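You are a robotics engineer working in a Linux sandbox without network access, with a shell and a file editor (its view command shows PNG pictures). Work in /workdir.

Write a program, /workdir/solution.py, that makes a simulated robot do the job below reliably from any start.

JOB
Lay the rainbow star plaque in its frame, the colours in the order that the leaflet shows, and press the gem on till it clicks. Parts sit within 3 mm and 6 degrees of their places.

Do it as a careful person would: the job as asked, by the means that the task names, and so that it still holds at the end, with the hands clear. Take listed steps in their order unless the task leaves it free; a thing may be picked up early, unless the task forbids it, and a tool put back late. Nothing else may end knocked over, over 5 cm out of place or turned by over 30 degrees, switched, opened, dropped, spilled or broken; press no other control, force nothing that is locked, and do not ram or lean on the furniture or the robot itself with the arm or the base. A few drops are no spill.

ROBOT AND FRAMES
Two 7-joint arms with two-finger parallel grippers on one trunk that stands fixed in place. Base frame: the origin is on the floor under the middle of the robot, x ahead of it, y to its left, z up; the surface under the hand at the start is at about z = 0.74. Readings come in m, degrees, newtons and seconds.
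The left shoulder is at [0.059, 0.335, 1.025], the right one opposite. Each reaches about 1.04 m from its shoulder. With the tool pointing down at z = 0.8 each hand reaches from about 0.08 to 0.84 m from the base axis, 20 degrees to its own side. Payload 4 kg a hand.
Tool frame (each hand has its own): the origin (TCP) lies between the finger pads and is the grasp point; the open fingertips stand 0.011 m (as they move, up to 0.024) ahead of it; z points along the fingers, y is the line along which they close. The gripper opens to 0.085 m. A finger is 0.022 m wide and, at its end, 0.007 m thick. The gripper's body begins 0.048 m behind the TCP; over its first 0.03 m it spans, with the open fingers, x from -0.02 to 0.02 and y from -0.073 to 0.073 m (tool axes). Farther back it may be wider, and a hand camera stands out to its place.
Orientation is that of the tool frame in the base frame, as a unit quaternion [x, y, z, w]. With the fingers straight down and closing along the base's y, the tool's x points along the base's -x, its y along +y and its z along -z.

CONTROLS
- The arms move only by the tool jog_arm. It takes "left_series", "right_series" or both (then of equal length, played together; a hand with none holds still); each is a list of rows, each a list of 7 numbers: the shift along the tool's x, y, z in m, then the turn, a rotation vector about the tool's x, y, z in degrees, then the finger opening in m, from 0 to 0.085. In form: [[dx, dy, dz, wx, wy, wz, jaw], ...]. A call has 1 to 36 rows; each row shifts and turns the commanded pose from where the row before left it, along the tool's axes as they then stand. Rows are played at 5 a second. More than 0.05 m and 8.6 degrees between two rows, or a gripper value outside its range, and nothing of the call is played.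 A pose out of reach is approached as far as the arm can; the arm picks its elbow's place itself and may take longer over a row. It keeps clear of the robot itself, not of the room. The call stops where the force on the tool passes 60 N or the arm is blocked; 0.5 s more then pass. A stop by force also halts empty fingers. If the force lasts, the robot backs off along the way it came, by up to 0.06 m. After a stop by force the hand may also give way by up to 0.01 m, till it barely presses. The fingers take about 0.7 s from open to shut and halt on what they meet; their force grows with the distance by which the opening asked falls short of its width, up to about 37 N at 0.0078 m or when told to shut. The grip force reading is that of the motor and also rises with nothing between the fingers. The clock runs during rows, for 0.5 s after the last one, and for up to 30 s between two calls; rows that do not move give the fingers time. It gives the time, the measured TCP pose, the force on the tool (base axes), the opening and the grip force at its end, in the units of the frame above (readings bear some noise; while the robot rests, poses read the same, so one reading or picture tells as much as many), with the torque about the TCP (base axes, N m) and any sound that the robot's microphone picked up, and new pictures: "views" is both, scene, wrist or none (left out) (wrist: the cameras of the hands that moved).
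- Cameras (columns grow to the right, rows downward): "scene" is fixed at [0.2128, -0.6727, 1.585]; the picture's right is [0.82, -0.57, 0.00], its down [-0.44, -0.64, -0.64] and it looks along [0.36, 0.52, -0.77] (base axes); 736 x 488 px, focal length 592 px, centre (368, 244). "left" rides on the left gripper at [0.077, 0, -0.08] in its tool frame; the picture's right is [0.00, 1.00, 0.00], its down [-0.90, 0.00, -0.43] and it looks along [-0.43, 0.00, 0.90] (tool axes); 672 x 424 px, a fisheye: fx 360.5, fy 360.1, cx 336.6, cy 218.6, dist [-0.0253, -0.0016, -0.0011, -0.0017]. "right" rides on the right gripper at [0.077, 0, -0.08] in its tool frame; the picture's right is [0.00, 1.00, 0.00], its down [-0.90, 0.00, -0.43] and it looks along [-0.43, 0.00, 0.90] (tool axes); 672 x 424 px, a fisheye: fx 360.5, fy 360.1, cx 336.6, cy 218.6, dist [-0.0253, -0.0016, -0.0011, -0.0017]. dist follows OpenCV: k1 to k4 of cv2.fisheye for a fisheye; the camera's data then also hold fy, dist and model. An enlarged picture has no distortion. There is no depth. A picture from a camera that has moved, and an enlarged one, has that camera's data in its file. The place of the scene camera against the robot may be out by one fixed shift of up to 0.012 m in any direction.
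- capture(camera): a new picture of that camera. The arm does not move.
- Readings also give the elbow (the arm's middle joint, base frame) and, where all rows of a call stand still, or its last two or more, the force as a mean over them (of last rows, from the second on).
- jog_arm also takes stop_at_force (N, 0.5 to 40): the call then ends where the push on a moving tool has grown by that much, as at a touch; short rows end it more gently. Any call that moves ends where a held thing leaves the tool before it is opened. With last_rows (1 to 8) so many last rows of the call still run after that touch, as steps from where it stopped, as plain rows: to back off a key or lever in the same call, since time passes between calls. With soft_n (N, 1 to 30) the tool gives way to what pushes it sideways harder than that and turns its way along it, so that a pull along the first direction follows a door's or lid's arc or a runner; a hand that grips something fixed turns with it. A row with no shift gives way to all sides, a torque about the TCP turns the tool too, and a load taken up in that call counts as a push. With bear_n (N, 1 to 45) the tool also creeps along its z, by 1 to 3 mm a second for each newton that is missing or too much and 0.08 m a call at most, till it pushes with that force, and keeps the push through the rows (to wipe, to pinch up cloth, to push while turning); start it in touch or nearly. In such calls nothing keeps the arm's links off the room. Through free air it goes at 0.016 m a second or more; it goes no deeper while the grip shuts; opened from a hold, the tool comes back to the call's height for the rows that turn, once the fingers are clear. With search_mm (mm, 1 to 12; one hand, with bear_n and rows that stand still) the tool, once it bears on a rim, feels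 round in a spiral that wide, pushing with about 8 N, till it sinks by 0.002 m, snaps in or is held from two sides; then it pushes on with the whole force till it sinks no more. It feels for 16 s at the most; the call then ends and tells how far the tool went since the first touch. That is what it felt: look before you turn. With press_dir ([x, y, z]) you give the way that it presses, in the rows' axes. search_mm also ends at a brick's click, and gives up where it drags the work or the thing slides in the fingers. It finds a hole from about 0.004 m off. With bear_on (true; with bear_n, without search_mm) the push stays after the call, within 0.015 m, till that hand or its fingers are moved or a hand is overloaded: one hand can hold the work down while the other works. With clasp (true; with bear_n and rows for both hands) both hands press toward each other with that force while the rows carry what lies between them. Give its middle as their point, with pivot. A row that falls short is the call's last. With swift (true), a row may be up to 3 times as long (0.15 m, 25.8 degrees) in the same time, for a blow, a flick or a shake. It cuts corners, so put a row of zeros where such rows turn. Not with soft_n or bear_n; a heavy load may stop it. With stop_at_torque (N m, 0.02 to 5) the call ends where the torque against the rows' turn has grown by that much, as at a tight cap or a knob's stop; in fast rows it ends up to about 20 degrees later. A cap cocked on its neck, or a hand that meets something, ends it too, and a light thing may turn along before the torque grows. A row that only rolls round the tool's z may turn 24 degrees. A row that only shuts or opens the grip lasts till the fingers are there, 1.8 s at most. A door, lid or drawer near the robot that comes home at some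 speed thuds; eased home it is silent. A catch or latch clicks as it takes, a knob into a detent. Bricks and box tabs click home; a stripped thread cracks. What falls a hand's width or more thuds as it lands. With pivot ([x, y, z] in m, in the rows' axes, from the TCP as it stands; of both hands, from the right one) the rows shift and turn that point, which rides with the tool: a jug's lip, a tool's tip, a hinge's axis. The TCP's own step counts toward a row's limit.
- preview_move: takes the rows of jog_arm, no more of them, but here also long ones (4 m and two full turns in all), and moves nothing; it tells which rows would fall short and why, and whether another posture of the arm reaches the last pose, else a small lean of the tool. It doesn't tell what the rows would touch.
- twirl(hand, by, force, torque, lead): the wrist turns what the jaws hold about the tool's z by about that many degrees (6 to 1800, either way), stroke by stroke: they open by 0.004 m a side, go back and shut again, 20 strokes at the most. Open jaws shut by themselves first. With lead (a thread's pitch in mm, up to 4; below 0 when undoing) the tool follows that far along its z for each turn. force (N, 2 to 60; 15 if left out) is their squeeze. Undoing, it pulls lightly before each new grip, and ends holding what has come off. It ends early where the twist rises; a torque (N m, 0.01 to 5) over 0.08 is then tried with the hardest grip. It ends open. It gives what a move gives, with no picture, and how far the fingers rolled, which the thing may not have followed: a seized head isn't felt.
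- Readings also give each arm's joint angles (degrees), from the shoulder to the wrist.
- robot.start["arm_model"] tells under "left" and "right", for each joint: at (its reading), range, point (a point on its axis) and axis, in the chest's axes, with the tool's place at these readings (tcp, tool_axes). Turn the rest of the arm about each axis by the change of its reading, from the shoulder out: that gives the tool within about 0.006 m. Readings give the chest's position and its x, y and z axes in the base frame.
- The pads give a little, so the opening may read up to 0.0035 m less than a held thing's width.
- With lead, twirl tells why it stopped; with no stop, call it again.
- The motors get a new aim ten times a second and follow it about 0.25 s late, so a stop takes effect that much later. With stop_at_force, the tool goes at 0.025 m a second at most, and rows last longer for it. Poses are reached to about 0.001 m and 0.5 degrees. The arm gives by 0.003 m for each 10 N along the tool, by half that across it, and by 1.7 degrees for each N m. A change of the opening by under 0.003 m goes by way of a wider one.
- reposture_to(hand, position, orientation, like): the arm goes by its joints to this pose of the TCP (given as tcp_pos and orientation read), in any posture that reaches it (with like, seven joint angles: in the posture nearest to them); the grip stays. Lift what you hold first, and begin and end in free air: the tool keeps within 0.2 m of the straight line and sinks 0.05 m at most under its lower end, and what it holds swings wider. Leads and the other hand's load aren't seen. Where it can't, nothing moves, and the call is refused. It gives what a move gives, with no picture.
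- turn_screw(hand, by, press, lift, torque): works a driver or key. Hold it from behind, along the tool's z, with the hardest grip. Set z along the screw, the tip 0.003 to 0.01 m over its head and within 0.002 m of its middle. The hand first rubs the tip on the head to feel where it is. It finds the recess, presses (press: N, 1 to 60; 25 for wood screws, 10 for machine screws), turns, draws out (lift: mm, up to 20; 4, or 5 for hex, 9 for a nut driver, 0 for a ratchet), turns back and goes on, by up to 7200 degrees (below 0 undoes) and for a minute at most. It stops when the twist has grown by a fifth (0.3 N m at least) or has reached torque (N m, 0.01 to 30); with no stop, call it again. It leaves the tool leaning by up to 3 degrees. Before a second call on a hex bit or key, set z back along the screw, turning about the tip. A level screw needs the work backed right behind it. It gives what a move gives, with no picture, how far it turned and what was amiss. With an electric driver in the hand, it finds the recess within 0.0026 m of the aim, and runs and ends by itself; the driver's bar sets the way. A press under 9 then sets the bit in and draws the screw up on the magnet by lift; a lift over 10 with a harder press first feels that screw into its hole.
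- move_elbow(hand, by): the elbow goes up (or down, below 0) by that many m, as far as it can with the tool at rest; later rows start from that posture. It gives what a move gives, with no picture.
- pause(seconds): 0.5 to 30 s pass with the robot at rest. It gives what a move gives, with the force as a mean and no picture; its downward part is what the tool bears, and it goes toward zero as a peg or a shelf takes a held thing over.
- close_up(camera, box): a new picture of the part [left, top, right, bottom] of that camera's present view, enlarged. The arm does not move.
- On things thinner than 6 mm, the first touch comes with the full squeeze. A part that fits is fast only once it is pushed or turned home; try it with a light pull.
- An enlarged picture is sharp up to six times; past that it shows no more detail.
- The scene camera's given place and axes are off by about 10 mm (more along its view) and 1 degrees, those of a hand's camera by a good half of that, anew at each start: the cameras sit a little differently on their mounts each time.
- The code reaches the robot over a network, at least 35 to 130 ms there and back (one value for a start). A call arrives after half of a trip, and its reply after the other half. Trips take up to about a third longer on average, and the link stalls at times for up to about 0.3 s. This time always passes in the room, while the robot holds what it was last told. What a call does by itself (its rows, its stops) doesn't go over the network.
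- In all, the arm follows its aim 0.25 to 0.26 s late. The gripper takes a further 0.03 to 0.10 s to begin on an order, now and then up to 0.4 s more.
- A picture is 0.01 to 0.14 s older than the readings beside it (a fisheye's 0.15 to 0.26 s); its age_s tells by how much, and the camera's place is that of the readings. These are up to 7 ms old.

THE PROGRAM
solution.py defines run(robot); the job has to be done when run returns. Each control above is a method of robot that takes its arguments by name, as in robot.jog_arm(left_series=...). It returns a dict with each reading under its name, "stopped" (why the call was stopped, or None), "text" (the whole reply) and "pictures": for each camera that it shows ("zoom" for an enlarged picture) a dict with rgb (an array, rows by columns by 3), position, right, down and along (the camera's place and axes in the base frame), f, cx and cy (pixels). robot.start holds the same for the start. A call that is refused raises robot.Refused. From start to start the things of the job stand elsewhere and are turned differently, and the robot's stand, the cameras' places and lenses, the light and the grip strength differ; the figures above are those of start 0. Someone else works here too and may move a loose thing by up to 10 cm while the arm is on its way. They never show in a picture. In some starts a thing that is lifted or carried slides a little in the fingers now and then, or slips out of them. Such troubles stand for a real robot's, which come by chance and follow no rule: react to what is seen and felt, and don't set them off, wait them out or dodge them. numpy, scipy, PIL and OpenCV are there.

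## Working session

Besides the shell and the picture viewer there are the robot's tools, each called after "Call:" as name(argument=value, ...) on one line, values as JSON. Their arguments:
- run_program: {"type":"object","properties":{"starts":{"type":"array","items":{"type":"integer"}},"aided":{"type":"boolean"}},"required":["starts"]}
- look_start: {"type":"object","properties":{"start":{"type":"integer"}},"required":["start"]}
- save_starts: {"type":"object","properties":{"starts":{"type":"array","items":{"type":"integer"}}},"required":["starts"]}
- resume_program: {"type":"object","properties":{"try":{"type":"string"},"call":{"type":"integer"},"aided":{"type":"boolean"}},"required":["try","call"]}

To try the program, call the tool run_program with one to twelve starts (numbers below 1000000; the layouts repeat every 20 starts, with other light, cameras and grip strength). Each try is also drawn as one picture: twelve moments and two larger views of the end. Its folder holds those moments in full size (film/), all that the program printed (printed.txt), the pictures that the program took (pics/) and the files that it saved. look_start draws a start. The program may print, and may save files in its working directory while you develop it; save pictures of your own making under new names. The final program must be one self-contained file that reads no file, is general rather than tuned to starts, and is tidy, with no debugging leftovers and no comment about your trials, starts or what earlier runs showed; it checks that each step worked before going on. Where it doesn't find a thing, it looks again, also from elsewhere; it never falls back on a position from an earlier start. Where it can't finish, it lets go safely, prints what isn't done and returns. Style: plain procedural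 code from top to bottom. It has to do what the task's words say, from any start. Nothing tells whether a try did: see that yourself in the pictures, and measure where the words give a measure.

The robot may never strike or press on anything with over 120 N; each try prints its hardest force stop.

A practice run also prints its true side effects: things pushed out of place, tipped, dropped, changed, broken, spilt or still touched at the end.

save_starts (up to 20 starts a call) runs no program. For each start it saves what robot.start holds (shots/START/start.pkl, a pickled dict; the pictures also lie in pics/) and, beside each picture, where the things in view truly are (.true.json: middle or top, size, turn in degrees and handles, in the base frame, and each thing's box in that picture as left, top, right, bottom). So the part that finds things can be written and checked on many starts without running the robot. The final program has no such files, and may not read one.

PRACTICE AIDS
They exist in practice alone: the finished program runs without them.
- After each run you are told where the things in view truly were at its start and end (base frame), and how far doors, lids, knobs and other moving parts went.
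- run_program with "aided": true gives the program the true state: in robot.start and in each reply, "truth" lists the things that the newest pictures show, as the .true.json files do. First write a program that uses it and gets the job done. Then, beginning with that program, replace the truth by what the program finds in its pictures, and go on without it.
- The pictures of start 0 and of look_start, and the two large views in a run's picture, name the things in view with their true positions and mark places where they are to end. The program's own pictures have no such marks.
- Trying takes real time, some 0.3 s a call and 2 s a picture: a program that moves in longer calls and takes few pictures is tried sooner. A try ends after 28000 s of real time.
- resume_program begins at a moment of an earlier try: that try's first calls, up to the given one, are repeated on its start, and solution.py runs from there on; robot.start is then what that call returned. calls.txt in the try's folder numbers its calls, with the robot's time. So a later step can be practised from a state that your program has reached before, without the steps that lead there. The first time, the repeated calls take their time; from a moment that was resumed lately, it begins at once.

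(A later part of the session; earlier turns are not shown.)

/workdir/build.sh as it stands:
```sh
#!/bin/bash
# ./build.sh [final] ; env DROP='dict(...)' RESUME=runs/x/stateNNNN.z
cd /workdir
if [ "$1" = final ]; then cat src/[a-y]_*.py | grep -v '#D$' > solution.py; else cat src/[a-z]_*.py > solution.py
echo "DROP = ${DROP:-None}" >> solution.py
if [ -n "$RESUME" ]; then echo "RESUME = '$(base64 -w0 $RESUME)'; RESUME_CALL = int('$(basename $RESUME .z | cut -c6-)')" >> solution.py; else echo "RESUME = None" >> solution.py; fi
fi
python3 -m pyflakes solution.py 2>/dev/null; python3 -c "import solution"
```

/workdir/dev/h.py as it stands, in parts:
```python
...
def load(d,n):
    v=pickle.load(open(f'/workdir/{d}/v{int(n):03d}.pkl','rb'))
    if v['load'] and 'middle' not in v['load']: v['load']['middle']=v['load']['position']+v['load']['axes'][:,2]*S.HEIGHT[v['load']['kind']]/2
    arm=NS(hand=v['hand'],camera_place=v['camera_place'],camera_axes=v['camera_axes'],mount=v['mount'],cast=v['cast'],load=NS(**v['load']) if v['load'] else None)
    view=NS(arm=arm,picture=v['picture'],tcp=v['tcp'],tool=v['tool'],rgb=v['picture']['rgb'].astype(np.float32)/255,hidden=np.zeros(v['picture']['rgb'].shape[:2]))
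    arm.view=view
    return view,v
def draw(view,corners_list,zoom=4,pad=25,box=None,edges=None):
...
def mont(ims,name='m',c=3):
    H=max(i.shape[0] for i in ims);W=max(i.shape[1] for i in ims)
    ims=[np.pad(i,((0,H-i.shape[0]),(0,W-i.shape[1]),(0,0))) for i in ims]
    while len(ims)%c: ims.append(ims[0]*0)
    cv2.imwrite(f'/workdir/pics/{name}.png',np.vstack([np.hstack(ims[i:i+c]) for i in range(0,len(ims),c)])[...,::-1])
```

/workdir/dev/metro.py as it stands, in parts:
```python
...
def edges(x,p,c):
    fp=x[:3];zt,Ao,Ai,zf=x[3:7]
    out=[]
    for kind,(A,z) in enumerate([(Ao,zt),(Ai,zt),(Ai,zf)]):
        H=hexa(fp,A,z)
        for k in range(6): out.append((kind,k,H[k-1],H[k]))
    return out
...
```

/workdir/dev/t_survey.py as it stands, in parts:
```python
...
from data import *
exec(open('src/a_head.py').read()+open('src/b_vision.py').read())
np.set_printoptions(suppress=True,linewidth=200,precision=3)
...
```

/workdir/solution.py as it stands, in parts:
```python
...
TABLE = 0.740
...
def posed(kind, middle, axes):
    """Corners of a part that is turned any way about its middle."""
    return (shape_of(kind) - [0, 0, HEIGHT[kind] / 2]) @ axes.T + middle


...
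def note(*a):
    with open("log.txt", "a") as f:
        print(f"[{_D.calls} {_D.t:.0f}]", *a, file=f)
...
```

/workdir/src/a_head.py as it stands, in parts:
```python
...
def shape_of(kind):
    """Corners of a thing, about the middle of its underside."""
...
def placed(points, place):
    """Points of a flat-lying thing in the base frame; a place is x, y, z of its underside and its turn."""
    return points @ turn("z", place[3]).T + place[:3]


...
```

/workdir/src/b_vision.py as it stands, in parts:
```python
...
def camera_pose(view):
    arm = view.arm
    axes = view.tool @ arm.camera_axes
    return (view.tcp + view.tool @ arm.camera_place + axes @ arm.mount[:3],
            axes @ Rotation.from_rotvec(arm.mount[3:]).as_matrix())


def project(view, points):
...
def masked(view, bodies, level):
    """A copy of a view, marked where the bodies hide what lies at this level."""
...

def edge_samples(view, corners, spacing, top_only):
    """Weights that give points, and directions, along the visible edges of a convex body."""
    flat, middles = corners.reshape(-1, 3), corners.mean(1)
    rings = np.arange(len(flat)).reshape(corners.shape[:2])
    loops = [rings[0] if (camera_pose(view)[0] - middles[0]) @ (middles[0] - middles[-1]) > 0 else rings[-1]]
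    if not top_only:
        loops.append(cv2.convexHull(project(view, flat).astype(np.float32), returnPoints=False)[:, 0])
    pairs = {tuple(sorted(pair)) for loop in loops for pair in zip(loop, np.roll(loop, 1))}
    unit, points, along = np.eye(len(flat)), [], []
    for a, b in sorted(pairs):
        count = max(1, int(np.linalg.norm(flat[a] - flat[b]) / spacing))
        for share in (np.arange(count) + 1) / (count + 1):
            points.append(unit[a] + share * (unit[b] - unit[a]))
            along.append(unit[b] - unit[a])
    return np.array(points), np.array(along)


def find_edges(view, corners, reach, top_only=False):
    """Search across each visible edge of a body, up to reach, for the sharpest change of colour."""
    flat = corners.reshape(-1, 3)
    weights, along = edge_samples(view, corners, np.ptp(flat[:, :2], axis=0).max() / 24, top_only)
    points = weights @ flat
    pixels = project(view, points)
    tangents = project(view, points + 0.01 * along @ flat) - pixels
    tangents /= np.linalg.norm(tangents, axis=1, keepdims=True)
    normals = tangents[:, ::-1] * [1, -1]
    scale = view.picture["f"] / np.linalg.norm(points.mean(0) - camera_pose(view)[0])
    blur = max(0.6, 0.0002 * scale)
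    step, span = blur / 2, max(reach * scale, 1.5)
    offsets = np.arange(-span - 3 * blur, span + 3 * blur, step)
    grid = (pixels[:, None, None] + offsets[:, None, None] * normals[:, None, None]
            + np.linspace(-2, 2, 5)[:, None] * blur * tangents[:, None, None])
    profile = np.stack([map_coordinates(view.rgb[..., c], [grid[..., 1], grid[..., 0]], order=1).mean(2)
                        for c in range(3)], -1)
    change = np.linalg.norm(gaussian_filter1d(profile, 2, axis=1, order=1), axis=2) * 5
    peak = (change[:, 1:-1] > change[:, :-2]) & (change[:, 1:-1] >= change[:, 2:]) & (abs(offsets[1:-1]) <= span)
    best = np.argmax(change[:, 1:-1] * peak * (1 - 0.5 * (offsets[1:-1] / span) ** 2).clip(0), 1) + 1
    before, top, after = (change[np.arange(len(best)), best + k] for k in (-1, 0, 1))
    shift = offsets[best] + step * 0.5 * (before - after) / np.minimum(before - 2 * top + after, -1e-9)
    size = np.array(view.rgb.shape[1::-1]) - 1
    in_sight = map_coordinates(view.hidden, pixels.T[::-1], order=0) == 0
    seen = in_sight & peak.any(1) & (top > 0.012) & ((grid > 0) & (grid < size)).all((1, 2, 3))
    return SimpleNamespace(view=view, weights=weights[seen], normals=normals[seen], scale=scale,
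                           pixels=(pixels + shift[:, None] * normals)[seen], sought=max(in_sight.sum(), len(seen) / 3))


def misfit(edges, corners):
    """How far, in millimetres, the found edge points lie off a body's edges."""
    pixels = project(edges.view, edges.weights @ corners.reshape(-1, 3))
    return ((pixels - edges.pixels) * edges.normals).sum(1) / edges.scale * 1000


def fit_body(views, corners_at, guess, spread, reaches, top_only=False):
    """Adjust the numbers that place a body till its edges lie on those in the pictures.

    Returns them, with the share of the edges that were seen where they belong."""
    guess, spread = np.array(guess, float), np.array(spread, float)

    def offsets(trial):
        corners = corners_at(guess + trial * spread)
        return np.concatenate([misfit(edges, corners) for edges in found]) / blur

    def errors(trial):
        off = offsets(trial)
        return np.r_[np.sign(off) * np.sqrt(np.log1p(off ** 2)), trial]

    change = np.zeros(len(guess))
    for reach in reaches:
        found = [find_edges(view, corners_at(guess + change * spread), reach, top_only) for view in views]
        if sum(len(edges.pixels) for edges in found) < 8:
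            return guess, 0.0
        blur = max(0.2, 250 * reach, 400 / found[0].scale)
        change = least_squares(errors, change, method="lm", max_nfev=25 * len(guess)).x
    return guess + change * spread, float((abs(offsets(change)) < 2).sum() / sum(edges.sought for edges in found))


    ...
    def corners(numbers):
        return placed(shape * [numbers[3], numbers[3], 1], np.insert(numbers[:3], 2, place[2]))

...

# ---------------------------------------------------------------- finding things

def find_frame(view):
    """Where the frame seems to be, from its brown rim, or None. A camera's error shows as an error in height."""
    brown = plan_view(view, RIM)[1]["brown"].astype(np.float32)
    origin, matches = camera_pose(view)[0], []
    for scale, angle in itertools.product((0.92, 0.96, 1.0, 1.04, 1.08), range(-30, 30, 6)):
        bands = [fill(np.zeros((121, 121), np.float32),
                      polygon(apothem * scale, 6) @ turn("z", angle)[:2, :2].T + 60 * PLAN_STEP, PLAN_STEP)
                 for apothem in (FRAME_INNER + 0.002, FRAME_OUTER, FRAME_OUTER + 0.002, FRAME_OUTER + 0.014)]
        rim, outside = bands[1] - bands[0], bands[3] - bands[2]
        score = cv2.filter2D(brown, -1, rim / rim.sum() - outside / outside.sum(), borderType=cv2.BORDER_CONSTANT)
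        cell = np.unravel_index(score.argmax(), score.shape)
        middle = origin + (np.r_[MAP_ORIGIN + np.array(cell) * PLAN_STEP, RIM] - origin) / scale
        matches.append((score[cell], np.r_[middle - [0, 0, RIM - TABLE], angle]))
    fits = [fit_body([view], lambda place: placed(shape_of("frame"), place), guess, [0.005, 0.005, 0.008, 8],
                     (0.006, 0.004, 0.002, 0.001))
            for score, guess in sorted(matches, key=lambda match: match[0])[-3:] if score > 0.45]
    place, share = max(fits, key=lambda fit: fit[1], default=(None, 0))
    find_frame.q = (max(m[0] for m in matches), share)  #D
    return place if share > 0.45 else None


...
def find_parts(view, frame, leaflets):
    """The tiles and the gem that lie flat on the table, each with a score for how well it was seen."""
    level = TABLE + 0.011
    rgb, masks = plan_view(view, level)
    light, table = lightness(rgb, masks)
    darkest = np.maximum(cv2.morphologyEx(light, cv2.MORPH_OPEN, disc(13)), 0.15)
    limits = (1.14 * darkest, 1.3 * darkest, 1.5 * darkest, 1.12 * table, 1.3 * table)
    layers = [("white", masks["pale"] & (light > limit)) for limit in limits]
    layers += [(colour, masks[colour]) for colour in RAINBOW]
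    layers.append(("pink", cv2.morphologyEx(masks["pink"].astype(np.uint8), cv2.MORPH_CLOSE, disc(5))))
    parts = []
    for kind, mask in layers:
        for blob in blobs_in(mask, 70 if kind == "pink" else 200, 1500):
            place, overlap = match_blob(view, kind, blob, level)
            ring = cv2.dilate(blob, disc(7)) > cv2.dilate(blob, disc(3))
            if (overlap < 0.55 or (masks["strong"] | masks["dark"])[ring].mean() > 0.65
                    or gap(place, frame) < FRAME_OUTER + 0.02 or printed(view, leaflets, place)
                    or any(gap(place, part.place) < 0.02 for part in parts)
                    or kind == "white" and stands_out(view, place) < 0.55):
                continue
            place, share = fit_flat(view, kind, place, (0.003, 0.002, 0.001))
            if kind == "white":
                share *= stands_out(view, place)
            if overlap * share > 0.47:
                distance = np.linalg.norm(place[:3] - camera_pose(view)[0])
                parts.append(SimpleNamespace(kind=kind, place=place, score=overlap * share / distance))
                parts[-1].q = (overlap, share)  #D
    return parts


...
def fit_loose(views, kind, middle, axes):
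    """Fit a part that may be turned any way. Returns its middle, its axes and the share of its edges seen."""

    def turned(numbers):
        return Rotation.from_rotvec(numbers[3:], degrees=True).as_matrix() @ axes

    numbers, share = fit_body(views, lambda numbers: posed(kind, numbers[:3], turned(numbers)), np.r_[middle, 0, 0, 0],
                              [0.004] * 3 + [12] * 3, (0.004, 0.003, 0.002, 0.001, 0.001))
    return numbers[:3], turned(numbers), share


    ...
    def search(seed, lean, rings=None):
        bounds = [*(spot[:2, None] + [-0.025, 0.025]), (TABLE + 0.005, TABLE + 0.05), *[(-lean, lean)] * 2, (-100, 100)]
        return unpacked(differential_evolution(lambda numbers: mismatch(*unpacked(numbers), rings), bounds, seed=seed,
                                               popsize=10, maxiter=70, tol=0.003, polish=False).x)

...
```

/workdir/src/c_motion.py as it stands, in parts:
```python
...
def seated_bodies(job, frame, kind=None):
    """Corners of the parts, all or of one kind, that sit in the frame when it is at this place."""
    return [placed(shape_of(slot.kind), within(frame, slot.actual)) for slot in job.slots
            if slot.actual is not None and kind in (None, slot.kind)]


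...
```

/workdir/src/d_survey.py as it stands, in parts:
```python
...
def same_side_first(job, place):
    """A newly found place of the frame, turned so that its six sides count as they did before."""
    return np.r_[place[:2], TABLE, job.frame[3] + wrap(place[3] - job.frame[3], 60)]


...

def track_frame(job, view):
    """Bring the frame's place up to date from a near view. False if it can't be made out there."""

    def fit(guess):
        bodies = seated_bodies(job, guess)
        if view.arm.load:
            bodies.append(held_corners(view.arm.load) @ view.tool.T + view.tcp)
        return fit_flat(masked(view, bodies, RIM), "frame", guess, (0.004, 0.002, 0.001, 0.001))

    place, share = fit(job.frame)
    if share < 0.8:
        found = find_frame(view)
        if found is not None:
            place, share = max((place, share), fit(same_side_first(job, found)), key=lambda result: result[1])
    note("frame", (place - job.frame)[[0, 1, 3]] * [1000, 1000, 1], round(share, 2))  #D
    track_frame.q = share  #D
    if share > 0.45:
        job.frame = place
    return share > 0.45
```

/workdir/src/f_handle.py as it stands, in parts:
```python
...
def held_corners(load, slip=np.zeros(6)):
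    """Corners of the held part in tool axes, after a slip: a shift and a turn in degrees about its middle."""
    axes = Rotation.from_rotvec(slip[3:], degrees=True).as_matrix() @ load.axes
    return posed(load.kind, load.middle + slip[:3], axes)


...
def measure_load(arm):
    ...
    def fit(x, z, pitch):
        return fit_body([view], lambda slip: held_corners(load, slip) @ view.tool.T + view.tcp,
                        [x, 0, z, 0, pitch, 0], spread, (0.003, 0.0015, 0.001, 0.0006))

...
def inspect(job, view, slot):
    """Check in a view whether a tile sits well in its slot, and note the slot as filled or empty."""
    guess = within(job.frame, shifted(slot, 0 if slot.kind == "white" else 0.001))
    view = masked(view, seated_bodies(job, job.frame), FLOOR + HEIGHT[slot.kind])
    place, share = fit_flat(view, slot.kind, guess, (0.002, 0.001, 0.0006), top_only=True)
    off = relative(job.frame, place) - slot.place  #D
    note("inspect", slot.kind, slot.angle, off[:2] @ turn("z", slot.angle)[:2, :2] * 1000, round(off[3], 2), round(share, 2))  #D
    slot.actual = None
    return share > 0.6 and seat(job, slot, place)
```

```bash
cd /workdir; for s in 16 2; do python3 dev/sumlog.py runs/018_start$s | head -16 | cut -c1-330; done;  for s in 17 3; do python3 dev/sumlog.py runs/018_start$s | cut -c1-400; done
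```

```text
runs/018_start16 [406 1713] s 
 !![28] PROVOKED white; T1 STRAY white [ 0.555 -0.102 0.76 ] -88 8 0.75 TRUE low [0.555, -0.102, 0.76] yaw -87.0 tilt 9 lift(w0.034 t0 r-1 c0.59) aside(t8 r0 s0) T0 wh (-0.3,0.3,0°,1.0) 
 !![72] PROVOKED white; T1 STRAY white [ 0.615 -0.009 0.756] -43 1 0.8 TRUE low [0.615, -0.009, 0.756] yaw 137.0 tilt 0 lift(w0.034 t-6 r-1 c1.9) aside(t-8 r0 s1) T0 wh (-0.4,0.2,0°,1.0) 
 !![113] the fingers didn't close on the part; T0 wh (-0.2,0.1,0°,1.0) 
 !![138] PROVOKED white; T0 wh (0.3,-0.3,0°,1.0) 
 !![157] the white part isn't where it was; T0 wh (-0.3,0.1,0°,1.0) 
 !![186] PROVOKED white; T1 STRAY white [ 0.624 -0.095 0.763] -70 19 0.73 TRUE low [0.624, -0.096, 0.764] yaw 110.0 tilt 22 
 !![194] the fingers can't get at the stray white part; T1 STRAY white [ 0.624 -0.095 0.763] -70 19 0.78 TRUE low [0.624, -0.096, 0.764] yaw 110.0 tilt 22 
 !![203] the fingers can't get at the stray white part; T1 STRAY white [ 0.624 -0.096 0.763] -70 20 0.8 TRUE low [0.624, -0.096, 0.764] yaw 110.0 tilt 22 
 !![212] the fingers can't get at the stray white part; T1 STRAY white [ 0.624 -0.096 0.763] -70 19 0.8 TRUE low [0.624, -0.096, 0.764] yaw 110.0 tilt 22 
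 !![221] the fingers can't get at the stray white part; T1 STRAY white [ 0.624 -0.096 0.764] -70 20 0.8 TRUE low [0.624, -0.096, 0.764] yaw 110.0 tilt 22 
 !![230] the fingers can't get at the stray white part; T1 STRAY white [ 0.624 -0.096 0.763] -70 20 0.77 TRUE low [0.624, -0.096, 0.764] yaw 110.0 tilt 22 
 !![239] the fingers can't get at the stray white part; T1 STRAY white [ 0.624 -0.096 0.763] -70 20 0.77 TRUE low [0.624, -0.096, 0.764] yaw 110.0 tilt 22 
 !![248] the fingers can't get at the stray white part; T1 STRAY white [ 0.624 -0.095 0.763] -70 19 0.81 TRUE low [0.624, -0.096, 0.764] yaw 110.0 tilt 22 
 !![257] the fingers can't get at the stray white part; T1 STRAY white [ 0.624 -0.095 0.763] -70 19 0.79 TRUE low [0.624, -0.096, 0.764] yaw 110.0 tilt 22 
 !![266] the fingers can't get at the stray white part; T1 STRAY white [ 0.624 -0.096 0.763] -70 20 0.77 TRUE low [0.624, -0.096, 0.764] yaw 110.0 tilt 22 
runs/018_start2 [410 1698] s 
 !![28] PROVOKED white; T1 STRAY white [0.667 0.017 0.761] 68 8 0.77 TRUE low [0.667, 0.017, 0.761] yaw -112.0 tilt 9 lift(w0.034 t0 r1 c0.94) aside(t-8 r0 s0) T0 wh (0.1,0.4,0°,1.0) 
 !![71] the fingers didn't close on the part; T0 wh (-0.5,0.1,-0°,1.0) 
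 !![97] PROVOKED white; T1 STRAY white [0.633 0.046 0.761] 25 1 0.84 TRUE low [0.633, 0.046, 0.761] yaw 24.0 tilt 0 lift(w0.034 t0 r-1 c0.26) aside(t0 r0 s1) T0 wh (-0.1,-0.3,-0°,1.0) 
 !![143] PROVOKED white; T0 wh (-0.1,-0.4,-0°,1.0) wh (0.1,0.4,0°,1.0) 
 !![181] PROVOKED white; T1 STRAY white [ 0.621 -0.072 0.765] -44 39 0.76 TRUE low [0.621, -0.072, 0.765] yaw 136.0 tilt 140 
 !![189] the fingers can't get at the stray white part; T1 STRAY white [ 0.621 -0.072 0.765] -44 39 0.77 TRUE low [0.621, -0.072, 0.765] yaw 136.0 tilt 140 
 !![198] the fingers can't get at the stray white part; T1 STRAY white [ 0.621 -0.072 0.765] -44 38 0.78 TRUE low [0.621, -0.072, 0.765] yaw 136.0 tilt 140 
 !![207] the fingers can't get at the stray white part; T1 STRAY white [ 0.621 -0.072 0.765] -44 38 0.79 TRUE low [0.621, -0.072, 0.765] yaw 136.0 tilt 140 
 !![216] the fingers can't get at the stray white part; T1 STRAY white [ 0.621 -0.072 0.765] -44 38 0.71 TRUE low [0.621, -0.072, 0.765] yaw 136.0 tilt 140 
 !![225] the fingers can't get at the stray white part; T1 STRAY white [ 0.621 -0.072 0.765] -44 38 0.75 TRUE low [0.621, -0.072, 0.765] yaw 136.0 tilt 140 
 !![234] the fingers can't get at the stray white part; T1 STRAY white [ 0.621 -0.072 0.765] -44 38 0.78 TRUE low [0.621, -0.072, 0.765] yaw 136.0 tilt 140 
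 !![243] the fingers can't get at the stray white part; T1 STRAY white [ 0.621 -0.072 0.765] -44 39 0.69 TRUE low [0.621, -0.072, 0.765] yaw 136.0 tilt 140 
 !![252] the fingers can't get at the stray white part; T1 STRAY white [ 0.621 -0.072 0.765] -44 39 0.78 TRUE low [0.621, -0.072, 0.765] yaw 136.0 tilt 140 
 !![261] the fingers can't get at the stray white part; T1 STRAY white [ 0.621 -0.072 0.765] -44 39 0.65 TRUE low [0.621, -0.072, 0.765] yaw 136.0 tilt 140 
 !![270] the fingers can't get at the stray white part; T1 STRAY white [ 0.622 -0.072 0.765] -44 38 0.77 TRUE low [0.621, -0.072, 0.765] yaw 136.0 tilt 140 
runs/018_start17 [410 1376] s 
 !![28] PROVOKED white; T1 STRAY white [0.61 0.073 0.761] 45 1 0.83 TRUE low [0.609, 0.073, 0.761] yaw -134.0 tilt 0 lift(w0.034 t0 r-1 c0.31) aside(t0 r0 s0) T0 wh (0.3,-0.1,0°,1.0) wh (0.2,0.3,0°,1.0) wh (-0.2,-0.5,0°,1.0) 
 !![101] PROVOKED white; T1 STRAY white [0.672 0.049 0.756] -45 3 0.76 TRUE low [0.672, 0.049, 0.756] yaw 135.0 tilt 180 lift(w0.034 t6 r2 c3.5) aside(t8 r0 s0) T0 wh (0.2,0.4,0°,1.0) wh (-0.3,0.1,0°,1.0) 
 !![158] PROVOKED white; T1 STRAY white [0.673 0.06 0.763] -11 11 0.72 TRUE low [0.673, 0.06, 0.763] yaw -10.0 tilt 13 lift(w0.034 t-6 r6 c0.61) aside(t4 r0 s0) T0 wh (-0.3,0.0,0°,1.0) re (1.7,-0.1,0°,1.0) or (0.8,0.3,0°,0.98) 
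 !![230] PROVOKED yellow; T1 STRAY yellow [0.648 0.007 0.767] 93 90 0.86 TRUE tall [0.647, 0.007, 0.767] yaw -87.0 tilt 90 lift(w0.034 t0 r30 c10.44) aside(t-48 r0 s42) T0 ye (1.0,-0.3,0°,0.98) gr (1.9,-0.1,0°,0.98) blX27 blX11 blX27 blX26 blX26 bl (1.2,0.1,-0°,0.45) 
 !![315] the blue tile doesn't seem to sit well; T1 STRAY blue [0.648 0.047 0.761] -61 17 0.47 TRUE tall [0.648, 0.046, 0.76] yaw -60.0 tilt 0 STRAY blue [0.648 0.045 0.76 ] -60 2 0.66 TRUE tall [0.648, 0.046, 0.76] yaw -60.0 tilt 0 STRAY blue [0.648 0.046 0.76 ] -60 1 0.69 TRUE tall [0.648, 0.046, 0.76] yaw -60.0 tilt 0 STRAY blue [0.648 0.046 0.76 ] -60 1 0.73 TRUE tall [0.648, 0.046, 0.76] yaw 
 !![363] no blue part is to be seen; T0 gr-180(2.5,-0.0,-1°,0.91) pu (0.8,0.0,1°,0.87) T0 
 !![388] PROVOKED pink; T0 STRAY pink [0.584 0.129 0.748] -68 2 0.75 TRUE cent [0.584, 0.129, 0.748] yaw -141.0 tilt 0 <snap> gem [-0.007 -0.692 -0.008] True
Done: all twelve tiles lie in the frame and the gem has clicked on.
runs/018_start3 [462 1554] s 
 !![28] PROVOKED white; T0 wh (-0.2,-0.3,0°,1.0) wh (-0.1,-0.3,0°,1.0) 
 !![66] PROVOKED white; T0 wh (0.4,-0.0,0°,1.0) wh (0.2,0.5,0°,1.0) 
 !![106] PROVOKED white; T1 STRAY white [0.581 0.072 0.756] -16 2 0.66 TRUE low [0.581, 0.072, 0.756] yaw -16.0 tilt 180 lift(w0.034 t-6 r0 c2.81) aside(t-8 r0 s0) T0 wh (-0.3,-0.1,-0°,1.0) STRAY white [0.55 0.188 0.763] -31 68 0.18 TRUE tall [0.538, 0.235, 0.75] yaw -130.0 tilt 0 STRAY white [0.506 0.086 0.761] -23 70 0.1 TRUE low [0.562, 0.099, 0.756] yaw 59.0 tilt 180 STRAY white [0.47 0.279 0.
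 !![200] PROVOKED white; T1 STRAY white [0.593 0.037 0.764] 8 16 0.65 TRUE low [0.593, 0.037, 0.765] yaw -173.0 tilt 17 lift(w0.034 t0 r5 c1.91) aside(t-16 r0 s1) T0 wh (-0.5,-0.0,0°,1.0) 
 !![243] PROVOKED red; T1 STRAY red [0.653 0.074 0.769] 45 18 0.87 TRUE tall [0.653, 0.074, 0.769] yaw -135.0 tilt 18 lift(w0.034 t0 r-12 c0.91) aside(t12 r0 s1) T0 re (0.8,-0.5,-0°,0.98) or (1.9,-0.0,-0°,1.0) 
 !![298] PROVOKED yellow; T1 STRAY yellow [0.602 0.104 0.767] -50 30 0.65 TRUE tall [0.602, 0.104, 0.767] yaw 129.0 tilt 31 lift(w0.034 t-6 r15 c3.95) aside(t20 r0 s0) T0 wh-270(-1.8,1.1,1°,1.0) ye (1.5,-0.0,-0°,1.0) gr (2.1,-0.1,0°,0.96) blX12 blX11 bl (1.3,0.0,-0°,1.0) 
 !![377] PROVOKED purple; T1 STRAY purple [0.622 0.054 0.781] 55 1 0.83 TRUE tall [0.622, 0.054, 0.781] yaw -126.0 tilt 0 lift(w0.034 t0 r-1 c0.3) aside(t0 r0 s0) T0 pu (1.0,-0.1,1°,0.89) T0 
 !![421] PROVOKED pink; T1 STRAY pink [0.653 0.085 0.779] -13 2 0.76 TRUE cent [0.653, 0.085, 0.779] yaw 77.0 tilt 0 lift(w0.025 t0 r-2 c0.24) aside(t0 r0 s0) T0 STRAY pink [0.469 0. 0.748] -51 2 0.76 TRUE cent [0.469, 0.0, 0.748] yaw 71.0 tilt 0 <snap> gem [-0.108 -0.204 -0.19 ] True
Done: all twelve tiles lie in the frame and the gem has clicked on.
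```

```bash
cd /workdir && for s in 16:194 2:189; do grep "^\[\(${s#*:}\|$((${s#*:}-1))\|$((${s#*:}-2))\) " runs/018_start${s%:*}/log.txt | grep -o "VIEW[0-9]*" | tr '\n' ' '; done; grep "^\[\(29[0-9]\|3[0-2][0-9]\) " runs/018_start17/log.txt | grep -E "lowered|load|frame|VIEW|inspect|stray|tidy" | cut -c1-150 | sed 's/\(mv . .\{50\}\).*\(VIEW[0-9]*\)/\1 \2/' | head -50
```

```text
VIEW58 VIEW59 VIEW60 VIEW56 VIEW57 VIEW58 [291 922] lowered blue [0. 0.] 2.2 [-1.164  2.203 27.444] True
[293 925]   mv l [ 0.648  0.046  0.823 89.779 11.47   0.   ] [ 0.1  VIEW79 
[293 925] load [ 0.004  0.007 -0.009  0.007  0.003 -0.031] 0.99
[293 925] frame [-0.373  2.008  0.199] 0.56
[295 933] lowered blue [0. 0.] 2.2 [ 0.611 -0.049 10.853] True
[297 936]   mv l [ 0.648  0.048  0.823 89.949 11.472  0.   ] [-0.1  VIEW80 
[297 936] load [-0.012 -0.002  0.017 -0.013  0.003  0.023] 1.0
[297 936] frame [ 1.015 -2.891 -0.034] 0.51
[299 941] lowered blue [-0.5  0. ] 2.1 [-0.873  2.581 26.538] True
[301 944]   mv l [ 0.648  0.045  0.823 89.935 11.475  0.   ] [1.1 0 VIEW81 
[301 944] load [-0.003 -0.    -0.002 -0.008  0.023 -0.037] 0.99
[301 944] frame [ 0.146 -0.213  0.201] 0.56
[303 949] lowered blue [0.  0.7] 2.2 [-0.955  2.587 25.64 ] True
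[305 952]   mv l [ 0.649  0.045  0.823 90.098 11.498  0.   ] [-0.2  VIEW82 
[305 952] load [ 0.006 -0.002 -0.01  -0.015  0.007  0.007] 0.98
[305 952] frame [-0.225 -0.12  -0.12 ] 0.51
[307 957] lowered blue [ 0.  -0.7] 2.2 [-0.508  2.762 26.249] True
[309 960]   mv l [ 0.648  0.045  0.823 89.981 11.505  0.   ] [ 0.9  VIEW83 
[309 960] load [-0.01   0.004  0.014  0.002 -0.026 -0.016] 1.0
[309 960] frame [0.055 0.157 0.068] 0.55
[311 969] lowered blue [0.7 0. ] 2.1 [0.327 0.172 2.338] False
[315 975]   mv l [ 0.648  0.046  0.859 90.035 11.479  0.   ] [-0.3  VIEW84 
[315 975] frame [-0.108 -5.518  0.021] 0.57
[315 975] inspect blue -240 [1.183 0.053] -0.14 0.45
[317 980]   mv l [ 0.648  0.046  0.9   90.035 11.479  0.   ] [ 0.1  VIEW85 
[320 992]   mv l [ 0.666  0.008  0.882 -8.164  0.     0.   ] [ 0.4  VIEW86 
[320 992] frame [1.287 7.782 0.018] 0.99
[321 996]   mv l [ 0.667  0.016  0.882 -7.521  0.     0.   ] [-0.2  VIEW87 
[321 996] frame [-1.048 -0.32  -0.052] 0.99
[321 996] tidy [('blue', array([0.652, 0.047, 0.755]))]
[322 1001]   mv l [ 0.626  0.045  0.88   4.229 12.     0.   ] [0.3 0 VIEW88 
[323 1005]   mv l [  0.658   0.035   0.882 114.229   6.      0.   ]  VIEW
[324 1012]   mv l [  0.671   0.066   0.88  224.229  12.      0.   ] [0.3 1.7 0.7] [-0.1 -0.  -0. ] w 0.0852 F [-0.6, -0.1, -0.1] j7 -58.2 ez 1.2072  V
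[324 1012] stray blue [0.652 0.047 0.755] [0.648 0.047 0.761] -61 17 0.47 TRUE tall [0.648, 0.046, 0.76] yaw -60.0 tilt 0
[324 1012] inspect white 30 [-0.199 -0.082] 0.13 1.0
[324 1012] inspect white -30 [0.529 0.001] 0.06 1.0
[324 1012] inspect white -90 [0.122 0.298] -0.0 1.0
[324 1012] inspect white -150 [ 0.189 -0.129] 0.02 0.97
[324 1012] inspect white -210 [0.226 0.12 ] 0.19 1.0
[324 1012] inspect white -270 [ 0.185 -0.44 ] -0.89 0.96
[324 1012] inspect red 0 [ 1.184 -0.161] -0.36 0.96
[324 1012] inspect orange -60 [ 1.274 -0.072] -0.73 0.92
[324 1012] inspect yellow -120 [ 1.308 -0.214] -0.38 1.0
[324 1012] inspect green -180 [ 2.479 -0.013] -1.07 0.93
[326 1025]   mv l [  0.42   0.22   1.11   0.   -10.     0.  ] [-0.3  VIEW91
[327 1027]   mv l [ 0.56  0.22  1.11  0.   12.    0.  ] [-0.8 -0.3   VIEW92 
```

```bash
cd /workdir/dev && cat > t_x.py <<'E'
from h import *
S.note=lambda *a:None
ims=[]
for d,n in (('018_start17',80),('018_start17',84),('018_start17',87),('018_start16',58),('018_start2',57),('018_start2',58)):
    view,v=load('runs/'+d,n); tr=[t for t in v['truth'] or [] if 'frame' in t['name']][0]
    job=NS(frame=v['frame'].copy(),leaflets=[],slots=[NS(**s) for s in v['slots']])
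    f=v['frame'].copy(); f[:2]=tr['centre'][:2]; job.frame=f; S.track_frame(job,view); print(v['frame'],f,job.frame,S.track_frame.q)
    c=S.placed(S.shape_of('frame'),job.frame)
    bodies=S.seated_bodies(job,job.frame)
    ims.append(draw(view,[c],zoom=1,box=(0,0,672,424),edges=S.find_edges(S.masked(view,bodies,S.RIM),c,.001)))
mont(ims,c=2)
E
python3 t_x.py
```

```text
[0.665 0.017 0.74  0.044] [0.666 0.018 0.74  0.044] [0.666 0.012 0.74  0.11 ] 0.54
[0.666 0.014 0.74  0.159] [0.666 0.016 0.74  0.159] [0.666 0.016 0.74  0.164] 0.7222222222222222
[0.667 0.016 0.74  0.198] [0.666 0.016 0.74  0.198] [0.666 0.016 0.74  0.146] 0.9861111111111112
[ 0.606 -0.063  0.74   2.097] [ 0.607 -0.063  0.74   2.097] [ 0.606 -0.062  0.74   2.105] 0.7558139534883721
[ 0.628 -0.039  0.74  -9.19 ] [ 0.628 -0.039  0.74  -9.19 ] [ 0.628 -0.039  0.74  -9.195] 0.9767441860465116
[ 0.628 -0.039  0.74  -9.19 ] [ 0.628 -0.039  0.74  -9.19 ] [ 0.627 -0.039  0.74  -9.228] 0.9897959183673469
```

View /workdir/pics/m.png

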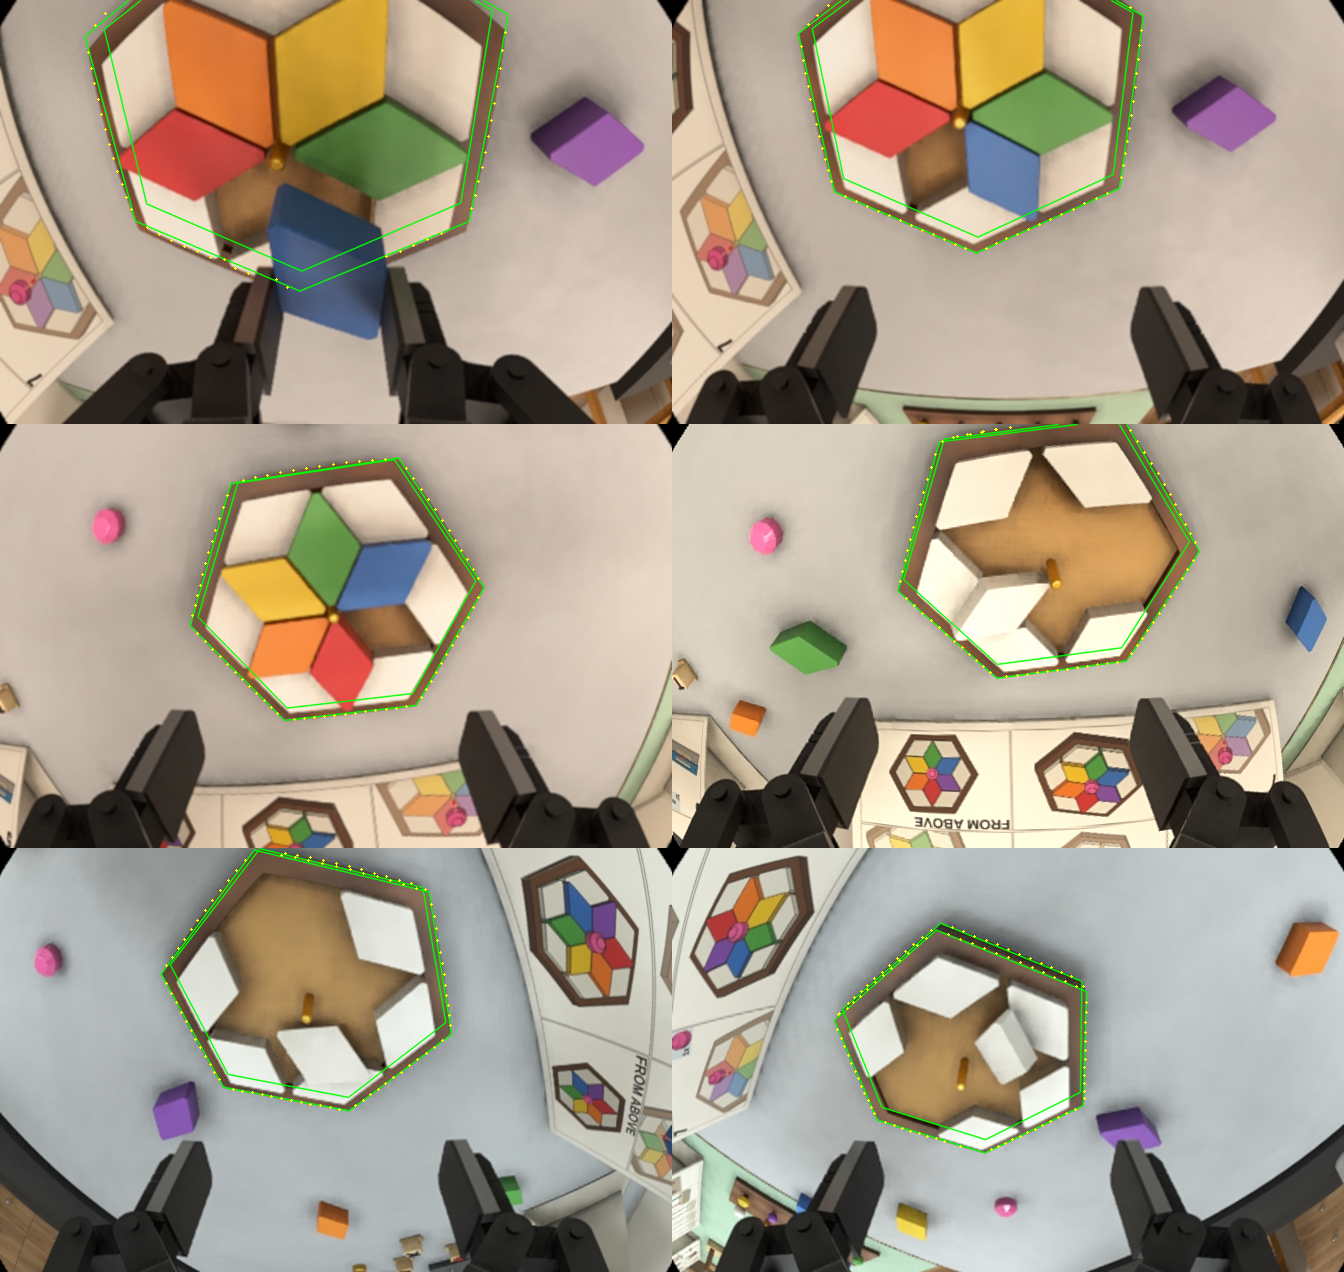

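```bash
cd /workdir && cp solution.py /tmp/old_solution.py && python3 - <<'E'
p='src/b_vision.py'; s=open(p).read()
s=s.replace("def edge_samples(view, corners, spacing, top_only):","def edge_samples(view, corners, spacing):")
s=s.replace('''    loops = [rings[0] if (camera_pose(view)[0] - middles[0]) @ (middles[0] - middles[-1]) > 0 else rings[-1]]
    if not top_only:
        loops.append(cv2.convexHull(project(view, flat).astype(np.float32), returnPoints=False)[:, 0])
''','''    loops = [rings[0] if (camera_pose(view)[0] - middles[0]) @ (middles[0] - middles[-1]) > 0 else rings[-1],
             cv2.convexHull(project(view, flat).astype(np.float32), returnPoints=False)[:, 0]]
''')
s=s.replace("def find_edges(view, corners, reach, top_only=False):","def find_edges(view, corners, reach):")
s=s.replace(".max() / 24, top_only)",".max() / 24)")
s=s.replace('''    in_sight = map_coordinates(view.hidden, pixels.T[::-1], order=0) == 0
    seen = in_sight & peak.any(1) & (top > 0.012) & ((grid > 0) & (grid < size)).all((1, 2, 3))
    return SimpleNamespace(view=view, weights=weights[seen], normals=normals[seen], scale=scale,
                           pixels=(pixels + shift[:, None] * normals)[seen], sought=max(in_sight.sum(), len(seen) / 3))
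''','''    in_sight = map_coordinates(view.hidden, pixels.T[::-1], order=0) == 0
    pixels = pixels + np.where(peak.any(1), shift, 0)[:, None] * normals
    seen = in_sight & (map_coordinates(view.hidden, pixels.T[::-1], order=0) == 0)
    seen &= peak.any(1) & (top > 0.012) & ((grid > 0) & (grid < size)).all((1, 2, 3))
    return SimpleNamespace(view=view, weights=weights[seen], normals=normals[seen], pixels=pixels[seen], scale=scale,
                           sought=max(in_sight.sum(), len(seen) / 3))
''')
old=s[s.index("def fit_body("):s.index("# ---------------------------------------------------------------- finding things")]
new='''def fit_bodies(views, bodies_at, guess, spread, reaches):
    """Adjust the numbers that place some bodies, one for each view, till their edges lie on those in the pictures.

    Returns them, with the share of the edges that were seen where they belong."""
    guess, spread = np.array(guess, float), np.array(spread, float)

    def offsets(trial):
        bodies = bodies_at(guess + trial * spread)
        return np.concatenate([misfit(edges, corners) for edges, corners in zip(found, bodies)]) / blur

    def errors(trial):
        off = offsets(trial)
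        return np.r_[np.sign(off) * np.sqrt(np.log1p(off ** 2)), trial]

    change = np.zeros(len(guess))
    for reach in reaches:
        found = [find_edges(view, corners, reach) for view, corners in zip(views, bodies_at(guess + change * spread))]
        if sum(len(edges.pixels) for edges in found) < 8:
            return guess, 0.0
        blur = max(0.2, 250 * reach, 400 / found[0].scale)
        change = least_squares(errors, change, method="lm", max_nfev=25 * len(guess)).x
    return guess + change * spread, float((abs(offsets(change)) < 2).sum() / sum(edges.sought for edges in found))


def fit_flat(view, shape, place, reaches, spread=(0.005, 0.005, 8, 0.015)):
    """Fit a thing that lies flat at a known height; blur may make it look a little larger or smaller."""

    def bodies(numbers):
        return [placed(shape * [numbers[3], numbers[3], 1], np.insert(numbers[:3], 2, place[2]))]

    found, share = fit_bodies([view], bodies, np.r_[np.delete(place, 2), 1.0], spread, reaches)
    return np.insert(found[:3], 2, place[2]), share


'''
s=s.replace(old,new)
s=s.replace('''    fits = [fit_body([view], lambda place: placed(shape_of("frame"), place), guess, [0.005, 0.005, 0.008, 8],
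                     (0.006, 0.004, 0.002, 0.001))''','''    fits = [fit_bodies([view], lambda place: [placed(shape_of("frame"), place)], guess, [0.005, 0.005, 0.008, 8],
                       (0.006, 0.004, 0.002, 0.001))''')
s=s.replace("fit_flat(view, kind, place, (0.003","fit_flat(view, shape_of(kind), place, (0.003")
s=s.replace('''    numbers, share = fit_body(views, lambda numbers: posed(kind, numbers[:3], turned(numbers)), np.r_[middle, 0, 0, 0],
                              [0.004] * 3 + [12] * 3, (0.004, 0.003, 0.002, 0.001, 0.001))''','''    numbers, share = fit_bodies(views, lambda numbers: [posed(kind, numbers[:3], turned(numbers))] * len(views),
                                np.r_[middle, 0, 0, 0], [0.004] * 3 + [12] * 3, (0.004, 0.003, 0.002, 0.001, 0.001))''')
open(p,'w').write(s)
p='src/f_handle.py'; s=open(p).read()
s=s.replace('''        return fit_body([view], lambda slip: held_corners(load, slip) @ view.tool.T + view.tcp,
                        [x, 0''','''        return fit_bodies([view], lambda slip: [held_corners(load, slip) @ view.tool.T + view.tcp],
                          [x, 0''')
s=s.replace("fit_flat(view, slot.kind, guess, (0.002, 0.001, 0.0006), top_only=True)","fit_flat(view, shape_of(slot.kind)[:1], guess, (0.002, 0.001, 0.0006))")
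open(p,'w').write(s)
p='src/d_survey.py'; s=open(p).read()
old=s[s.index("def track_frame("):]
new='''def fit_frame(job, view, guess):
    """Fit the frame, first together with the tiles in it, since they may hide much of its rim."""

    def bodies(numbers):
        place = np.insert(numbers, 2, TABLE)
        return [placed(shape_of("frame"), place)] + [corners[:1] for corners in seated_bodies(job, place)]

    held = [held_corners(view.arm.load) @ view.tool.T + view.tcp] if view.arm.load else []
    numbers = np.delete(guess, 2)
    for reaches in ((0.005, 0.003), (0.002,)):
        hiding = held + seated_bodies(job, np.insert(numbers, 2, TABLE))
        views = [masked(view, hiding, corners[0, 0, 2]) for corners in bodies(numbers)]
        numbers = fit_bodies(views, bodies, numbers, [0.005, 0.005, 8], reaches)[0]
    return fit_flat(views[0], shape_of("frame"), np.insert(numbers, 2, TABLE), (0.001, 0.001), (0.0004, 0.0004, 1, 0.003))


def track_frame(job, view):
    """Bring the frame's place up to date from a near view. False if it can't be made out there."""
    place, share = fit_frame(job, view, job.frame)
    found = find_frame(view) if share < 0.8 else None
    if found is not None:
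        refit = fit_frame(job, view, same_side_first(job, found))
        place, share = refit if refit[1] > share + 0.05 else (place, share)
    note("frame", (place - job.frame)[[0, 1, 3]] * [1000, 1000, 1], round(share, 2))  #D
    track_frame.q = share  #D
    if share > 0.45:
        job.frame = place
    return share > 0.45
'''
s=s.replace(old,new)
open(p,'w').write(s)
E
./build.sh; cd dev; cat > t_tf2.py <<'E'
from h import *
import re,glob,time,importlib.util
spec=importlib.util.spec_from_file_location('old','/tmp/old_solution.py'); O=importlib.util.module_from_spec(spec); spec.loader.exec_module(O)
S.note=O.note=lambda *a:None
S.find_frame=O.find_frame=lambda v:None
rng=np.random.default_rng(0)
for d in sys.argv[1:]:
    last=None; ns=[]
    for l in open('/workdir/runs/'+d+'/log.txt'):
        m=re.search(r'VIEW(\d+)',l)
        if m: last=int(m.group(1))
        if '] frame ' in l and last not in ns: ns.append(last)
    rows=[]; t=0
    for n in ns:
        view,v=load('runs/'+d,n)
        tr=[t for t in v['truth'] or [] if 'frame' in t['name']]
        if not tr: continue
        true=np.array(tr[0]['centre']); f=v['frame'].copy(); f[:2]=true[:2]+rng.normal(0,.0015,2)
        r=[n]
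        for M in (O,S):
            job=NS(frame=f.copy(),leaflets=[],slots=[NS(**s) for s in v['slots']]); t0=time.time(); M.track_frame(job,view); dt=time.time()-t0
            r+=[*(job.frame[:2]-true[:2])*1000,M.track_frame.q]
        t+=dt; rows.append(r)
    R=np.array(rows); eo=np.hypot(*(R[:,1:3]-np.median(R[:,1:3],0)).T); en=np.hypot(*(R[:,4:6]-np.median(R[:,4:6],0)).T)
    print(d,len(R),'old',np.percentile(eo,[50,90,100]).round(1),'new',np.percentile(en,[50,90,100]).round(1),'q',np.percentile(R[:,6],[0,10,50]).round(2),'t',round(t/len(R),2),'bad',[(int(r[0]),round(float(e),1),round(float(r[6]),2)) for r,e in zip(R,en) if e>1.3],flush=True)
E
python3 t_tf2.py 016_start8 016_start14 016_start18 > /tmp/a.txt & python3 t_tf2.py 016_start19 018_start17 018_start3; wait; cat /tmp/a.txt
```

```text
016_start19 36 old [0.5 1.3 5.8] new [0.5 1.  1.3] q [0.66 0.75 0.9 ] t 0.24 bad [(61, 1.3, 0.95)]
018_start17 47 old [0.4 0.9 2.8] new [0.4 0.8 1.1] q [0.68 0.71 0.86] t 0.29 bad []
018_start3 44 old [0.5 0.9 1.4] new [0.5 0.9 1.4] q [0.73 0.77 0.91] t 0.26 bad [(20, 1.4, 0.9), (22, 1.3, 0.8)]
016_start8 45 old [0.3 0.8 4.2] new [0.3 0.7 1.1] q [0.6  0.73 0.9 ] t 0.31 bad []
016_start14 36 old [0.6 1.  1.2] new [0.5 1.  1.2] q [0.69 0.79 0.9 ] t 0.27 bad []
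016_start18 26 old [0.6 1.2 3.7] new [0.6 1.1 1.4] q [0.62 0.72 0.86] t 0.26 bad [(34, 1.4, 0.75)]
```

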